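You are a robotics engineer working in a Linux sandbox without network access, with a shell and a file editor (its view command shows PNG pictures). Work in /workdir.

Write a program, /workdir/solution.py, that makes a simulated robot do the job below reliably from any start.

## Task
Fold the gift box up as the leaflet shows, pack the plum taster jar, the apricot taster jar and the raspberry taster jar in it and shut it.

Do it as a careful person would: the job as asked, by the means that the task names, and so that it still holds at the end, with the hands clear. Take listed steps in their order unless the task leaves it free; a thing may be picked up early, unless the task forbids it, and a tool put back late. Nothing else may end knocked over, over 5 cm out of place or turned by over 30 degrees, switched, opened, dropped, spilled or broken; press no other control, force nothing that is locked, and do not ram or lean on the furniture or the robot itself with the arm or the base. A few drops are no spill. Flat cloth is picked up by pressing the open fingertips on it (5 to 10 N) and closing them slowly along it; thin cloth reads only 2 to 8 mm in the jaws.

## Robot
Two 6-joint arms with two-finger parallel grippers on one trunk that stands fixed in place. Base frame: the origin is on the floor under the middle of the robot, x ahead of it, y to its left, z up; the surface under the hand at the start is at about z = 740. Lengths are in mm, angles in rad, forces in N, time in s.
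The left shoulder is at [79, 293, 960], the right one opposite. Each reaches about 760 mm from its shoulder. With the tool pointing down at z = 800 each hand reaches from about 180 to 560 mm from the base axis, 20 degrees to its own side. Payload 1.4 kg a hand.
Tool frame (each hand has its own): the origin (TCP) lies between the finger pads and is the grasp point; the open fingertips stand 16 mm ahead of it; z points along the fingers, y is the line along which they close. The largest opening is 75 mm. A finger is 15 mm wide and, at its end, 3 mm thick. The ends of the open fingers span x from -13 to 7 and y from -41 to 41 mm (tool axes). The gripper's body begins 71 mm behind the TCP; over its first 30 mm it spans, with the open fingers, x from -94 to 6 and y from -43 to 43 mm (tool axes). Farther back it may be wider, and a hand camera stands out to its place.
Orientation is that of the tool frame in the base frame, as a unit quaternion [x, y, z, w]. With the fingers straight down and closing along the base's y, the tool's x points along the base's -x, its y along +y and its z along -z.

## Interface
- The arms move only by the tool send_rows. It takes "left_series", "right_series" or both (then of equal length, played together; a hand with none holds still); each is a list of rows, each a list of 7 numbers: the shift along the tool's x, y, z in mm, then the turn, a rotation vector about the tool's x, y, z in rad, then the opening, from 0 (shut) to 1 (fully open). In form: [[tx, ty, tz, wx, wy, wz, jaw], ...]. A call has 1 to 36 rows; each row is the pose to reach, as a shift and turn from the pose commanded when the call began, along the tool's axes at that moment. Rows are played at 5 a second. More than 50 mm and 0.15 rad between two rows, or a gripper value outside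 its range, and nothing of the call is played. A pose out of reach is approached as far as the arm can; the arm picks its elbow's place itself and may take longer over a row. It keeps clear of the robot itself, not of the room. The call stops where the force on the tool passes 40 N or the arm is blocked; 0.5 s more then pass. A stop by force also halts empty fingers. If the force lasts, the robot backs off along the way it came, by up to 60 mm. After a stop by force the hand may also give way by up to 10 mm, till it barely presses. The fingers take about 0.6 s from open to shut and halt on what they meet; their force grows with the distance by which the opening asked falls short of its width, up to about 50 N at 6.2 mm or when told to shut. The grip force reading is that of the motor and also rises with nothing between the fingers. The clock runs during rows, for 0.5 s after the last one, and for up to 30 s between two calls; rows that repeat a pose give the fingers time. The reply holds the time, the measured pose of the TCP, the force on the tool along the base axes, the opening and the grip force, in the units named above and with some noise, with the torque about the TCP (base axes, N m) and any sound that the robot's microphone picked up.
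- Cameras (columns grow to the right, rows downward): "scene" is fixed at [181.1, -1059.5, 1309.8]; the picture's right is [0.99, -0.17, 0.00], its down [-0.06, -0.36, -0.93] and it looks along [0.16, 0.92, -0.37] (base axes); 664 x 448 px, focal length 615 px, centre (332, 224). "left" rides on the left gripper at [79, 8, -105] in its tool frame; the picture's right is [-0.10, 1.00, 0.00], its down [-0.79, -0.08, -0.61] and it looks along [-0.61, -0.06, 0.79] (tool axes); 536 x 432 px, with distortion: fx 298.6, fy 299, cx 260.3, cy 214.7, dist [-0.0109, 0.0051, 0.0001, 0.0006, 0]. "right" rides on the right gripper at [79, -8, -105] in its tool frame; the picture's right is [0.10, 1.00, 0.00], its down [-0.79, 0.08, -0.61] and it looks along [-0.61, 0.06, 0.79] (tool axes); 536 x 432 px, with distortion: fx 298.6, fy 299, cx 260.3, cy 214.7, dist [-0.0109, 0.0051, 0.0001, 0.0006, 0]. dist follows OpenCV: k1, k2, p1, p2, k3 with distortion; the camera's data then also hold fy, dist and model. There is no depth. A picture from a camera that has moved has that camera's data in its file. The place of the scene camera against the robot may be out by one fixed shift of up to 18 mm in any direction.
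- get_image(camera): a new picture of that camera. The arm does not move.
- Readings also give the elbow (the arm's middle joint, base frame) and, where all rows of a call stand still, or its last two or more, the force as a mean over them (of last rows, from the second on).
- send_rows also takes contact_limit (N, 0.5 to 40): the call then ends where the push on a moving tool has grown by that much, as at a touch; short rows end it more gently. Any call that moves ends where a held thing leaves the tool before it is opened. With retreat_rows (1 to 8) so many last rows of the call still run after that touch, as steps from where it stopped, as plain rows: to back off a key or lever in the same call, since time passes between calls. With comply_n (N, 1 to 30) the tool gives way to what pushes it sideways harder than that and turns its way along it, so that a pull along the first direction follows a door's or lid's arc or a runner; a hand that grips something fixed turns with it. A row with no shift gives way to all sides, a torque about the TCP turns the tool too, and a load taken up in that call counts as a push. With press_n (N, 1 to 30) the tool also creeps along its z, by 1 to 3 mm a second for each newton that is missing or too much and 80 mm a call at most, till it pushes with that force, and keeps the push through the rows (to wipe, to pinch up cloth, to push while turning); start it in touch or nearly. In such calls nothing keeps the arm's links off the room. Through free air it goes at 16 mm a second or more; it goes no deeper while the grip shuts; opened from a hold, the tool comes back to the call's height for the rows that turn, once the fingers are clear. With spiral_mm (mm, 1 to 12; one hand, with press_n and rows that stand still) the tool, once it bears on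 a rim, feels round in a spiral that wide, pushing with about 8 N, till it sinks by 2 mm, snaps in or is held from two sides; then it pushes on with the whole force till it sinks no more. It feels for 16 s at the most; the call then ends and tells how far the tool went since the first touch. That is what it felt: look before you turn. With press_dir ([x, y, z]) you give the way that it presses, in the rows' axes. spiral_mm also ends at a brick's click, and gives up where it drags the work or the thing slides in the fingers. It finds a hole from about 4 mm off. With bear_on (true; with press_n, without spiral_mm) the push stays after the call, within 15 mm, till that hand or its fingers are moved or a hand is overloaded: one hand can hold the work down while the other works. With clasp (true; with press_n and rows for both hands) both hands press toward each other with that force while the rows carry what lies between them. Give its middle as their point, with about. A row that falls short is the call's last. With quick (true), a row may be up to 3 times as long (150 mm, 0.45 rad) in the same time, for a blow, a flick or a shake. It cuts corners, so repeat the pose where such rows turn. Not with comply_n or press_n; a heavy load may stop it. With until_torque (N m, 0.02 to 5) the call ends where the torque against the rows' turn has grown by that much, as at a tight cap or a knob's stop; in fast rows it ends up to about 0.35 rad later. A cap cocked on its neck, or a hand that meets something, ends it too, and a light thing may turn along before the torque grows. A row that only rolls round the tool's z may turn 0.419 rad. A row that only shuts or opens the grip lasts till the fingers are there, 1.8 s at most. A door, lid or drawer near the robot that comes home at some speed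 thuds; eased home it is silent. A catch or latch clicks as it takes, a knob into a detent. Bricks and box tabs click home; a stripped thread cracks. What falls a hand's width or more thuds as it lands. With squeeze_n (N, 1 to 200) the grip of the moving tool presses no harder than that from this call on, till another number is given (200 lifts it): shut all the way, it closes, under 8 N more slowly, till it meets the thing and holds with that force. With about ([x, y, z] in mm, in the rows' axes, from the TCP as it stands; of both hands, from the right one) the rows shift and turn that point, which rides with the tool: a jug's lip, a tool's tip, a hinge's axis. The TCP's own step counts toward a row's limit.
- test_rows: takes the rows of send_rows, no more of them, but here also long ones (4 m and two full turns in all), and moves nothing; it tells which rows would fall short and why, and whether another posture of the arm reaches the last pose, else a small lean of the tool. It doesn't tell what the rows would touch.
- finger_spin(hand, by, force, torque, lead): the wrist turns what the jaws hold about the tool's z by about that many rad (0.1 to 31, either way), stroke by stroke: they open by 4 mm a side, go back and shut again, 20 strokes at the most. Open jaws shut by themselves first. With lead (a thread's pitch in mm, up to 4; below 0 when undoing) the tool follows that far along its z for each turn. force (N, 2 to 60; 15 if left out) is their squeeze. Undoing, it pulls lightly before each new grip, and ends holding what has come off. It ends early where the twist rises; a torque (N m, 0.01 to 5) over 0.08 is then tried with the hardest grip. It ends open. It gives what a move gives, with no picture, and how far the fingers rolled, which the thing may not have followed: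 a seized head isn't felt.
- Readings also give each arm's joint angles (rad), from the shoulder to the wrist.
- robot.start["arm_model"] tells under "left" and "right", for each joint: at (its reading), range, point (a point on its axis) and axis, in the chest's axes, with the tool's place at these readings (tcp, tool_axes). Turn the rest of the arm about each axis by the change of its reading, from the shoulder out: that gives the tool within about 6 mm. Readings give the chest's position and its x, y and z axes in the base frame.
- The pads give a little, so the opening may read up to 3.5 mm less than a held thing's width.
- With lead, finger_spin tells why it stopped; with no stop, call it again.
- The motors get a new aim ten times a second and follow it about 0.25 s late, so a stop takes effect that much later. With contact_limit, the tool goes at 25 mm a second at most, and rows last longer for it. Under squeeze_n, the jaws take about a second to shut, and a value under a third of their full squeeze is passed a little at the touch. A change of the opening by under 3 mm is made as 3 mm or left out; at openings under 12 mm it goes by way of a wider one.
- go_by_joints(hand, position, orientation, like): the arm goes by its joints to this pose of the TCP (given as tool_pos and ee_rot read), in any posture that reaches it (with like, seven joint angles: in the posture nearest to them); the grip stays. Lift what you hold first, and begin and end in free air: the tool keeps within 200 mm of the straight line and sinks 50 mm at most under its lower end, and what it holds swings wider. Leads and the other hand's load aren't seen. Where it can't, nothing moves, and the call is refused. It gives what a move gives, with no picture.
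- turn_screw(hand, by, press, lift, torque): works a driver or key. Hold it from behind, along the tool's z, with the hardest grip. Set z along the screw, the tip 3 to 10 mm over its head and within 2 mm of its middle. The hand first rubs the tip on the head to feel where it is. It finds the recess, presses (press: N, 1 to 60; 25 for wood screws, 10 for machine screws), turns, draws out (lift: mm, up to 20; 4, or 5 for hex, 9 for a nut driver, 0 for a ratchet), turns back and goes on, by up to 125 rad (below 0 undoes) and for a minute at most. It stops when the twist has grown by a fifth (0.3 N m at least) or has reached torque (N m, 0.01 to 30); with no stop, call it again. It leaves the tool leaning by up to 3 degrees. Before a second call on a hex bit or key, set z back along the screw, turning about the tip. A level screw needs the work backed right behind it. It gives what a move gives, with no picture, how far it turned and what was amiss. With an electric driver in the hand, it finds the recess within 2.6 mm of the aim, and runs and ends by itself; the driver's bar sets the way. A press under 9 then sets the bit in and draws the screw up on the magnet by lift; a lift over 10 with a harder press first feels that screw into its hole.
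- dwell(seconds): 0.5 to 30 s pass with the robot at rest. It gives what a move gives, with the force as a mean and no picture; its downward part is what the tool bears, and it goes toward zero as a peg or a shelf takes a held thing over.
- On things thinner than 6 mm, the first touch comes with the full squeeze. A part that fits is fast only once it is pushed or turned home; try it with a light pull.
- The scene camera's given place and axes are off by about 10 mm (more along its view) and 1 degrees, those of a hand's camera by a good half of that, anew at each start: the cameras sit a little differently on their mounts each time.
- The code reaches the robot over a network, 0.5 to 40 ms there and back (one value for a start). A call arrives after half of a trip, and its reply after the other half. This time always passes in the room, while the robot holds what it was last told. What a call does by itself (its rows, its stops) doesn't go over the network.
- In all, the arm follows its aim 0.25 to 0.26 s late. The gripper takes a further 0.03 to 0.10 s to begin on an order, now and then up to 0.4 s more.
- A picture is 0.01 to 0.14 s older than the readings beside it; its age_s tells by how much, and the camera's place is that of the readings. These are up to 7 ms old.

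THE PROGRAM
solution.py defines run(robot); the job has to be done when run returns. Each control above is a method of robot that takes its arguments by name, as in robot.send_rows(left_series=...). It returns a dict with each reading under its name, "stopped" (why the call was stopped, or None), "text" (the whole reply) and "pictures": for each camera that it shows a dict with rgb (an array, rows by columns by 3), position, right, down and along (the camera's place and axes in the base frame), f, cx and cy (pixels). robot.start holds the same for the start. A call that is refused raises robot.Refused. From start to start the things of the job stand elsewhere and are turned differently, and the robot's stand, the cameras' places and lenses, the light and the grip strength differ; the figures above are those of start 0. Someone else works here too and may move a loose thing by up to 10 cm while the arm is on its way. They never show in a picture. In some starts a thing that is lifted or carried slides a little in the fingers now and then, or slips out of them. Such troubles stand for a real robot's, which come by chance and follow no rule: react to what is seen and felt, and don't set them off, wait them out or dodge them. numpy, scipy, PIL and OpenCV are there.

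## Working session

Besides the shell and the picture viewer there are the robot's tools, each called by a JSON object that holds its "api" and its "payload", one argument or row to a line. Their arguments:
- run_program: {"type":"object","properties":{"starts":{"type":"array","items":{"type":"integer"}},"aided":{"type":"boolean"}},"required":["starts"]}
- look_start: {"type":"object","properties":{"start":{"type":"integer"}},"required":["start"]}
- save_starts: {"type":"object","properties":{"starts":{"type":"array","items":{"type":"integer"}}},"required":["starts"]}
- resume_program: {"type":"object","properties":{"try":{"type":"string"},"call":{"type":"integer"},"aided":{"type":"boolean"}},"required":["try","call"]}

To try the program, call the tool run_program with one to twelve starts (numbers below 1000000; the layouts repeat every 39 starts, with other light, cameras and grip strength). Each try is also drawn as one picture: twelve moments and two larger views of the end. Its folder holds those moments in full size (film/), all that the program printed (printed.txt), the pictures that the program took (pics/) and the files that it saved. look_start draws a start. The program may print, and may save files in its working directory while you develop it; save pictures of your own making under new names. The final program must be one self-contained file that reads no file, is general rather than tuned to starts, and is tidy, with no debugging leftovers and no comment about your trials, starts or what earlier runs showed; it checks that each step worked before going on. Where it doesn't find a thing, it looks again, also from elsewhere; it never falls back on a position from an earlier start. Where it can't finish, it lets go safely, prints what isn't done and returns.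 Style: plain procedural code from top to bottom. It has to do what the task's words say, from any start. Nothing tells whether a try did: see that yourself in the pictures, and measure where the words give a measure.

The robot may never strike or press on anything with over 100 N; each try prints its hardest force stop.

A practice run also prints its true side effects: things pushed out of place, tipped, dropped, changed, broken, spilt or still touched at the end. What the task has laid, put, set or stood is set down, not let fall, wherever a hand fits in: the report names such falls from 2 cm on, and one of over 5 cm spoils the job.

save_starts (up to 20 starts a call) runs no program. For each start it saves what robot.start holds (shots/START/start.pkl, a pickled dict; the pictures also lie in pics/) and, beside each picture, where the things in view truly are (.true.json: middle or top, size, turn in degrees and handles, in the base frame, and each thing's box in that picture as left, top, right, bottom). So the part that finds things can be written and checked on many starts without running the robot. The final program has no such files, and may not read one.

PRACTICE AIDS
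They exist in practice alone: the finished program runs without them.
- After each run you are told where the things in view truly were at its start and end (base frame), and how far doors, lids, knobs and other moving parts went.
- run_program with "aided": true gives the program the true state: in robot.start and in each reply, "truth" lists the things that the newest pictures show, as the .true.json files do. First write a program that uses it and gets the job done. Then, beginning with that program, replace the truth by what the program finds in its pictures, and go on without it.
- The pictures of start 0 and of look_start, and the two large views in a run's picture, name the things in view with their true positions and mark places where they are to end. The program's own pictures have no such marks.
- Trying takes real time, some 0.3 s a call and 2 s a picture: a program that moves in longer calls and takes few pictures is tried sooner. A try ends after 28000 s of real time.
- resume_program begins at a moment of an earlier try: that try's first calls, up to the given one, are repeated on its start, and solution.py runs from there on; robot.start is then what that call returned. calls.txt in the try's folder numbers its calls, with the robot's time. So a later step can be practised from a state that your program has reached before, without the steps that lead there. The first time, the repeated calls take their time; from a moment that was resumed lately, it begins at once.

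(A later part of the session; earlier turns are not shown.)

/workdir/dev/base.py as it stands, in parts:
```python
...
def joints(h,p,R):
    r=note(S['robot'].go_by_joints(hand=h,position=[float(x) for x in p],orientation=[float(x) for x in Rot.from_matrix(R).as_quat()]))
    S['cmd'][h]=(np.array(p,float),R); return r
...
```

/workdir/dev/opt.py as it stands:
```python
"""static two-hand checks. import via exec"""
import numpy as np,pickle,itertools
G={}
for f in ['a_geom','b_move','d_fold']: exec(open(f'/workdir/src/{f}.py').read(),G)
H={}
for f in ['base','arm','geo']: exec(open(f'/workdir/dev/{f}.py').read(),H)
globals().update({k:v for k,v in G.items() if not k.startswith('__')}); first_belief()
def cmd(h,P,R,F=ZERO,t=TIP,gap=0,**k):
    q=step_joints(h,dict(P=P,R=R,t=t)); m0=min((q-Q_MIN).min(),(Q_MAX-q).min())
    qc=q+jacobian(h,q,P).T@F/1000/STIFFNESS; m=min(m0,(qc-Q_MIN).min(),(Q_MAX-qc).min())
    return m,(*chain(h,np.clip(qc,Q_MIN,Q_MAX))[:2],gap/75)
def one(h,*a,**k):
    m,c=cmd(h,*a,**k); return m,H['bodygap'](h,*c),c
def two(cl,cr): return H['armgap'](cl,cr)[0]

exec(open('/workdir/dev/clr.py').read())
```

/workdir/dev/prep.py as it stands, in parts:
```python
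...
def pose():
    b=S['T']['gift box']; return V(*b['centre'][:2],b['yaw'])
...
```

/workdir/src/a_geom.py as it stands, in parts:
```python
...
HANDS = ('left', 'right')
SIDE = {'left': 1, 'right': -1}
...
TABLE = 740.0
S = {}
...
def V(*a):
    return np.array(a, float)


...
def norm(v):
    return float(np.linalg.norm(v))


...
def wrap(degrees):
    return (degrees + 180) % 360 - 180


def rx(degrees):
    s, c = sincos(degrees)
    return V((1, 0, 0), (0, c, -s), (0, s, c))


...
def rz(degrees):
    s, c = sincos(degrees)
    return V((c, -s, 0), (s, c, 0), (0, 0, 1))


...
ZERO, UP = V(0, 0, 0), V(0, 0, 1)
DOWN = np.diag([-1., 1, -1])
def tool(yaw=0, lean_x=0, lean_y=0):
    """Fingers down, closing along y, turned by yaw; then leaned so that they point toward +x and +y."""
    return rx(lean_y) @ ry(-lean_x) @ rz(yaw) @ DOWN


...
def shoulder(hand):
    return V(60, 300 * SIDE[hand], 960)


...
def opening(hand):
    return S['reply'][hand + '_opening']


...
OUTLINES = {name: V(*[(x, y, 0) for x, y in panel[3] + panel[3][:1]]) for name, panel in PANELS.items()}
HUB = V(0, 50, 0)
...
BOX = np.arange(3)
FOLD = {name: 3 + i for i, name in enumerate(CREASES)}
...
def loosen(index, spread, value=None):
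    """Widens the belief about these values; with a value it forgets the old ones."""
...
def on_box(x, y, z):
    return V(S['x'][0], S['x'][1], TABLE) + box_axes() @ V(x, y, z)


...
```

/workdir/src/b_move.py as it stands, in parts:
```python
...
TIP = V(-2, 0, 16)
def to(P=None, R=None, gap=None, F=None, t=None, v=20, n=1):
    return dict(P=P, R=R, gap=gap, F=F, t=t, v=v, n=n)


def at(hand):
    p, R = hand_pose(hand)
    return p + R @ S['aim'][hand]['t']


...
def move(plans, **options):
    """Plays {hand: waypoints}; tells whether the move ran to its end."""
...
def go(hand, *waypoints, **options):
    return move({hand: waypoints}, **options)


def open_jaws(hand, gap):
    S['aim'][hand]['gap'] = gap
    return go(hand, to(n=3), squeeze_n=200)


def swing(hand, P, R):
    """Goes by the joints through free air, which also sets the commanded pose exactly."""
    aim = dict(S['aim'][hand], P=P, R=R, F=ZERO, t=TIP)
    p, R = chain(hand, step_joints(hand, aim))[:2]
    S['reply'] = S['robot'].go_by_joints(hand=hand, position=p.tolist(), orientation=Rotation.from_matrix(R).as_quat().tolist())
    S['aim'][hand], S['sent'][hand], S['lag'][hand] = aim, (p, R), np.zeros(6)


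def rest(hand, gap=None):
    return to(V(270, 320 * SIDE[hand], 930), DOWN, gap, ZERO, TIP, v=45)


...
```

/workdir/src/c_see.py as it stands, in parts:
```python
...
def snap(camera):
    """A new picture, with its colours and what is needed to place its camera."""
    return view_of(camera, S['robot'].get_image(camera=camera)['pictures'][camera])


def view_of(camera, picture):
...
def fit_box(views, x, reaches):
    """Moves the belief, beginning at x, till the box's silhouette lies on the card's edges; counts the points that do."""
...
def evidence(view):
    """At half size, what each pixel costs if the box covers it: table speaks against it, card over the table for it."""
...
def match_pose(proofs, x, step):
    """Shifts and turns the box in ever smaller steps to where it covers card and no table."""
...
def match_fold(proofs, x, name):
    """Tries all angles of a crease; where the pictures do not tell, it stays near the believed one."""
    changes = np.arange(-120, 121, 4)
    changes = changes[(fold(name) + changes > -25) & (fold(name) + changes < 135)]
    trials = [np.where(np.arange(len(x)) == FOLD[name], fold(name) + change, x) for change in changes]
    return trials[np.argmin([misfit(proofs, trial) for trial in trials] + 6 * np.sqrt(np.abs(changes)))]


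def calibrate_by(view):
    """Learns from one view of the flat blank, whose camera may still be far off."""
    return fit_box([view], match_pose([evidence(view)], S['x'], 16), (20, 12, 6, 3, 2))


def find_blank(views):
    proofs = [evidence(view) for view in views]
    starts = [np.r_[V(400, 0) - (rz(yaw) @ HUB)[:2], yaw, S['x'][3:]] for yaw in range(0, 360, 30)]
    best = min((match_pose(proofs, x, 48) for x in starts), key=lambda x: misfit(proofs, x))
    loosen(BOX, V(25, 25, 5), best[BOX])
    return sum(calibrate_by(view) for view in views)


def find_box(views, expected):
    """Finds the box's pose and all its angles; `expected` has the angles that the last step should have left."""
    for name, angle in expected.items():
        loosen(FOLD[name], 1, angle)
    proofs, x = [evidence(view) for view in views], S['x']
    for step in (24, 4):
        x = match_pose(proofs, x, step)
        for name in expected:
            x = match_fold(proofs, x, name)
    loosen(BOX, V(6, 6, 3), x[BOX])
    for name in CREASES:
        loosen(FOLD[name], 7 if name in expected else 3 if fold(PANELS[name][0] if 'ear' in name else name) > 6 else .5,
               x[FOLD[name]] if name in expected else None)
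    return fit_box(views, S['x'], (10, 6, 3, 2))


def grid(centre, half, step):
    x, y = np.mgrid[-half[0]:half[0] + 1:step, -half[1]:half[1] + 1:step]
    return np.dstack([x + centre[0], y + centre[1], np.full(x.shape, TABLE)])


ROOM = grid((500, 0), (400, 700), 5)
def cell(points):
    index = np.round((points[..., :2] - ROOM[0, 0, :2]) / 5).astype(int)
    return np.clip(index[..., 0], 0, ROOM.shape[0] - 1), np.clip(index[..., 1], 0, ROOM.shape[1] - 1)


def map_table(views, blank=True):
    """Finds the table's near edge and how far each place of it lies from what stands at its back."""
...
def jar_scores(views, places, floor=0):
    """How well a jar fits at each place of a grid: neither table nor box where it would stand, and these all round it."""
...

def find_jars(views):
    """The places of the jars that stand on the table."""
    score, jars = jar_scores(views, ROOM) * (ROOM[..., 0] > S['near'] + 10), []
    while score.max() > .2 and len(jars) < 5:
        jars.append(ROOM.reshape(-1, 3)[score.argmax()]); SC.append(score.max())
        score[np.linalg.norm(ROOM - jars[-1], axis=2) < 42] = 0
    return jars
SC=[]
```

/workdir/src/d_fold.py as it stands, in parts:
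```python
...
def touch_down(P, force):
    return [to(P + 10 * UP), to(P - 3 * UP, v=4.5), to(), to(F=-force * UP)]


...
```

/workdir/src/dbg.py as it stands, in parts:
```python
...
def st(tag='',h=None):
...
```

```bash
cd /workdir; mkdir -p dev/old7; cp src/*.py dev/old7/; python3 - <<'E'
import re
s=open('src/c_see.py').read()
i=s.index('def find_box'); j=s.index('def grid')
s=s[:i]+'''def find_box(views, expected):
    """Finds the box's pose and all its angles; `expected` has the angles that the last step should have left."""
    for name, angle in expected.items():
        S['x'][FOLD[name]] = angle
    proofs, x = [evidence(view) for view in views], S['x']
    for step in (24, 4):
        x = match_pose(proofs, x, step)
        for name in expected:
            x = match_fold(proofs, x, name)
    loosen(BOX, V(6, 6, 3), x[BOX])
    for name, i in FOLD.items():
        loosen(i, 7 if name in expected else 3 if abs(x[i]) > 4 else .7, x[i])
    return fit_box(views, S['x'], (10, 6, 3, 2))


'''+s[j:]
i=s.index('def find_jars')
s=s[:i]+'''def find_jars(views):
    """The places where jars seem to stand on the table, the surest first."""
    score, jars = jar_scores(views, ROOM) * (ROOM[..., 0] > S['near'] + 10) * (S['room'] > 0), []
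    while score.max() > .3 and len(jars) < 3:
        jars.append(ROOM.reshape(-1, 3)[score.argmax()])
        score[np.linalg.norm(ROOM - jars[-1], axis=2) < 60] = 0
    return jars


def find_jar_near(view, place):
    for half, step in ((150, 4), (40, 1)):
        places = grid(place, (half, half), step)
        score = jar_scores([view], places) - np.linalg.norm(places - place, axis=2) / 600
        place = places.reshape(-1, 3)[score.argmax()]
    return place if score.max() > .35 else None


def viewpoint(hand, number):
    """Poses from which a hand's camera sees the box; the other hand can be at its own of the same number."""
    ahead, out, z, yaw, lean = ((-72, 180, 215, -66, 13), (-120, 150, 190, -35, 10), (0, 190, 190, -90, 8))[number % 3]
    centre = V(np.clip(S['x'][0], 370, 430), np.clip(S['x'][1], -60, 60), TABLE)
    return to(centre + V(ahead, out * SIDE[hand], z), rz(yaw * SIDE[hand]) @ tool(0, lean), 75, ZERO, TIP, v=45)


def pictures_from(waypoints):
    move({hand: [waypoints[hand], to()] for hand in HANDS})
    return [snap(camera) for camera in ('scene', *HANDS)]


def go_to_rest():
    move({hand: [rest(hand)] for hand in HANDS})


def survey(expected={}):
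    """Looks at the box with all three cameras, from other places if it does not show well."""
    for number in range(3):
        hits = find_box(pictures_from({hand: viewpoint(hand, number) for hand in HANDS}), expected)
        if hits > 100:
            break
    go_to_rest()
    return hits > 100


def pictures_of_table(number):
    pitch, yaw, out = ((8, 0, 330), (18, -15, 300), (5, 25, 340))[number % 3]
    return pictures_from({hand: to(V(290, out * SIDE[hand], 940), rz(yaw * SIDE[hand]) @ tool(0, pitch), 75, ZERO, TIP, v=45)
                          for hand in HANDS})


def jars_on_table(count):
    views = []
    for number in range(3):
        views += pictures_of_table(number)
        jars = find_jars(views)
        if len(jars) >= count:
            break
    return jars[:count]


def find_everything():
    """Finds the blank and the free table, and learns the cameras' and the arms' errors on the way."""
    views = [view_of(camera, S['robot'].start['pictures'][camera]) for camera in ('scene', *HANDS)]
    for hand in HANDS:
        swing(hand, rest(hand)['P'], DOWN)
    for number in range(3):
        views += pictures_of_table(number)
        map_table(views, False)
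        if find_blank(views[-6:]) > 300:
            views += pictures_from({hand: viewpoint(hand, 0) for hand in HANDS})
            found = find_box(views[-3:], {}) > 100
            map_table(views)
            return found
    return False


def calibrate():
    """Each hand looks at the flat blank in several postures, which tells the errors of its joints."""
    for hand in HANDS:
        s, hub = SIDE[hand], on_box(*HUB)
        for offset, R in [(V(-20, s * 90, 170), tool(0, 10, 0)), (V(20, s * 30, 110), tool(-s * 90, 15, -s * 25)),
                          (V(-40, s * 130, 100), tool(s * 15, 0, s * 15)), (V(30, s * 20, 70), tool(-s * 30, 30, 0))]:
            go(hand, to(hub + offset, R, v=45), to())
            calibrate_by(snap(hand))
        go(hand, to(hub + V(0, s * 100, 190), tool(0, 20), v=45), rest(hand))
'''
open('src/c_see.py','w').write(s)
E
cat > src/d_prep.py <<'E'


# ---------------------------------------------------------------- the jars

GRIP_HEIGHT = 35


def bearing(hand, place):
    d = place[:2] - shoulder(hand)[:2]
    return np.degrees(np.arctan2(d[1], d[0]))


def distance(hand, place):
    return np.linalg.norm(place[..., :2] - shoulder(hand)[:2], axis=-1)


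def hand_for(jar):
    return 'left' if jar[1] > -30 else 'right'


def pick(hand, jar, pitch):
    """Looks at the jar from close by and grips it; gives its place, or None if it is not in the jaws."""
    for _ in range(3):
        R = rz(bearing(hand, jar)) @ tool(0, pitch)
        go(hand, to(jar + GRIP_HEIGHT * UP - 80 * R[:, 2], R, 75, ZERO, ZERO, v=45), to())
        jar, before = find_jar_near(snap(hand), jar), jar; st(f'jar {jar} {before}')
        if jar is None or hand_for(jar) != hand and distance(hand, jar) > 520:
            break
        if norm(jar - before) < 20:
            P = jar + GRIP_HEIGHT * UP
            go(hand, to(P - 45 * R[:, 2]), to(P - 12 * R[:, 2], v=15), to(P, v=6), to())
            go(hand, to(gap=0, n=2), to(n=3), squeeze_n=30); st('picked', hand)
            if opening(hand) > 33:
                return jar
            break
    back_off(hand)
    return None


def back_off(hand):
    open_jaws(hand, 75)
    go(hand, to(at(hand) + 80 * UP, F=ZERO), rest(hand))


def set_down(P):
    return [to(P + 8 * UP, v=12), to(P - 2 * UP, v=4), to(F=-2 * UP), to()]


def parked(jar):
    return abs(jar[1]) > 395 and 270 < distance(hand_for(jar), jar) < 520


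def gap_to_way(place, a, b):
    u = np.clip(((place - a) * (b - a)).sum(-1) / (((b - a) ** 2).sum(-1) + 1), 0, 1)
    return np.linalg.norm(place - a - (b - a) * u[..., None], axis=-1)


def park(jar, others):
    """Carries a jar, low over the table, to the nearest free place beside the room that the folding needs."""
    hand = hand_for(jar)
    reach = distance(hand, ROOM)
    good = (cv2.erode(S['free'], np.ones((17, 17))) > 0) & (ROOM[..., 1] * SIDE[hand] >= 420) & (reach > 320) & (reach < 480)
    cost = np.linalg.norm(ROOM - jar, axis=2) + 1e4 * ~good
    for other in others:
        cost += 1e4 * (np.linalg.norm(ROOM - other, axis=2) < 110) + 100 * (gap_to_way(other, jar, ROOM) < 90)
    goal, pitch = ROOM.reshape(-1, 3)[cost.argmin()], np.clip((distance(hand, jar) - 420) / 4.5, 10, 42)
    jar = pick(hand, jar, pitch) if cost.min() < 1e4 else None
    if jar is not None:
        lift = GRIP_HEIGHT + (50 if any(gap_to_way(other, jar, goal) < 90 for other in others) else 16)
        if go(hand, to(jar + lift * UP, F=UP, v=12), to(goal + lift * UP, rz(bearing(hand, goal)) @ tool(0, pitch), v=30),
              *set_down(goal + GRIP_HEIGHT * UP)):
            go(hand, to(F=ZERO))
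        st('parked', hand)
        back_off(hand)


def clear_the_room():
    for _ in range(8):
        jars = sorted(jars_on_table(3), key=lambda jar: (parked(jar), distance(hand_for(jar), jar)))
        if len(jars) < 3 or parked(jars[0]):
            break
        go_to_rest()
        park(jars[0], jars[1:])
    go_to_rest()
    return len(jars) == 3 and parked(jars[0])


# ---------------------------------------------------------------- placing the flat blank

PRESS_POINTS = V(*[(x, y, 3) for x in (-115, -70, 0, 70, 115) for y in (-80, -30, 30, 80)],
                 *[(x, 0, 3) for x in (-190, -150, 150, 190)], *[(x, y, 3) for x in (-60, 0, 60) for y in (130, 180, 235)])


def placed(pose, points):
    return V(pose[0], pose[1], TABLE) + points @ rz(pose[2]).T


def between(a, b, shift, spin):
    """The pose on the way from a to b, with these shares of the hub's shift and of the turn about the hub."""
    yaw = a[2] + spin * wrap(b[2] - a[2])
    return V(*((1 - shift) * placed(a, HUB) + shift * placed(b, HUB) - rz(yaw) @ HUB)[:2], yaw)


def off_by(goal):
    return max(norm(S['x'][:2] - goal[:2]), 3.5 * abs(wrap(S['x'][2] - goal[2])))


def plan_drag(goal):
    """The longest part of the way that two fingers can make without the blank meeting anything, and their points."""
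    start, rim = S['x'][BOX], np.vstack(list(OUTLINES.values()))
    least = min(S['room'][cell(placed(start, rim))].min(), 12) - 1
    shares = [(shift, spin) for shift in (0, .3, .6, 1) for spin in (0, .25, .5, .75, 1)]
    worth = V(norm(placed(goal, HUB) - placed(start, HUB)), 3.5 * abs(wrap(goal[2] - start[2])))
    for shift, spin in sorted(shares[1:], key=lambda share: -worth @ share):
        way = [between(start, goal, shift * u, spin * u) for u in np.linspace(0, 1, 7)]
        P = V(*[placed(pose, PRESS_POINTS) for pose in way])
        alone = {hand: np.min([545 - distance(hand, P), P[..., 0] - max(275, S['near'] + 20), P[..., 1] * SIDE[hand] + 60], axis=(0, 1))
                 for hand in HANDS}
        apart = P[:, :, None] - P[:, None]
        score = np.minimum(np.minimum(apart[..., 1] / 2 - 65, np.linalg.norm(apart, axis=3) - 170).min(0),
                           np.minimum(alone['left'][:, None], alone['right']))
        if score.max() > 0 and min(S['room'][cell(placed(pose, rim))].min() for pose in way) >= least:
            return way[-1], PRESS_POINTS[list(np.unravel_index(score.argmax(), score.shape))]
    return None, None


def drag(end, points, force=6):
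    start = S['x'][BOX]
    count = int(np.linalg.norm(placed(end, points) - placed(start, points), axis=1).max() / 10) + 2
    way = V(*[placed(between(start, end, u, u), points) for u in np.linspace(0, 1, count + 1)])
    down, across, up = {}, {}, {}
    for hand, path in zip(HANDS, way.transpose(1, 0, 2)):
        axes = [rx(-12 * SIDE[hand]) @ rz(bearing(hand, P) / 2) @ tool(0, np.clip((distance(hand, P) - 400) / 4, 0, 35)) for P in path]
        down[hand] = [to(path[0] + 70 * UP, axes[0], 0, ZERO, TIP, v=45), *touch_down(path[0], force)]
        across[hand] = [to(b - 3 * UP, R, F=force * (.35 * (b - a) / max(norm(b - a), 3) - UP), v=45)
                        for a, b, R in zip(path, path[1:], axes[1:])] + [to(n=2)]
        up[hand] = [to(F=ZERO, n=2), to(path[-1] + 70 * UP), rest(hand)]
    if move(down):
        move(across); st('dragged', 'left')
    move(up)
    S['x'][BOX] = end


def place_blank():
    """Drags the blank in front of the robot with its lid to one side, where the hands can work on both long walls."""
    s = 1 if abs(wrap(S['x'][2])) < 90 else -1
    roomy = ROOM[(S['room'] > 250) & (ROOM[..., 1] == 0)][:, 0].max()
    goal = V(min(max(390, S['near'] + 80), roomy), -55 * s, 90 - 90 * s); st(f'goal {goal}')
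    for _ in range(8):
        if off_by(goal) < 14:
            break
        end, points = plan_drag(goal); st(f'drag {end} {points}')
        if end is None:
            break
        drag(end, points)
        survey()
    return off_by(goal) < 30
E
cat > /tmp/t1.py <<'E'
exec(open('/workdir/dev/opt.py').read())
for d in (240,270,300,330,400,480,520,560,600,630):
    o=[]
    for p in (10,20,30,42):
        R=rz(20)@tool(0,p); P=shoulder('left')*[1,1,0]+rz(20)@V(d,0,775)
        a=[one('left',Q,R,t=ZERO,gap=75) for Q in (P,P-80*R[:,2],P+68*UP)]
        o.append(f"{min(x[0] for x in a):5.2f}/{min(x[1] for x in a):4.0f}")
    print(d,*o)
E
python3 /tmp/t1.py
```

```text
240  0.59/  14  0.41/  -0  0.24/ -10  0.02/ -22
270  0.72/  42  0.54/  28  0.35/  18  0.09/ -22
300  0.85/  70  0.66/  56  0.45/  22  0.17/ -11
330  0.85/  98  0.79/  78  0.55/  42  0.27/  17
400  0.75/ 164  1.02/ 135  0.83/ 105  0.53/  83
480  0.46/ 239  0.81/ 206  1.09/ 179  0.87/ 158
520 -0.31/ 209  0.49/ 243  0.84/ 216  1.05/ 196
560 -0.31/ 191 -0.14/ 219  0.53/ 248  0.92/ 233
600 -0.31/ 190 -0.31/ 190 -0.01/ 222  0.62/ 245
630 -0.31/ 189 -0.31/ 189 -0.31/ 188  0.33/ 230
```

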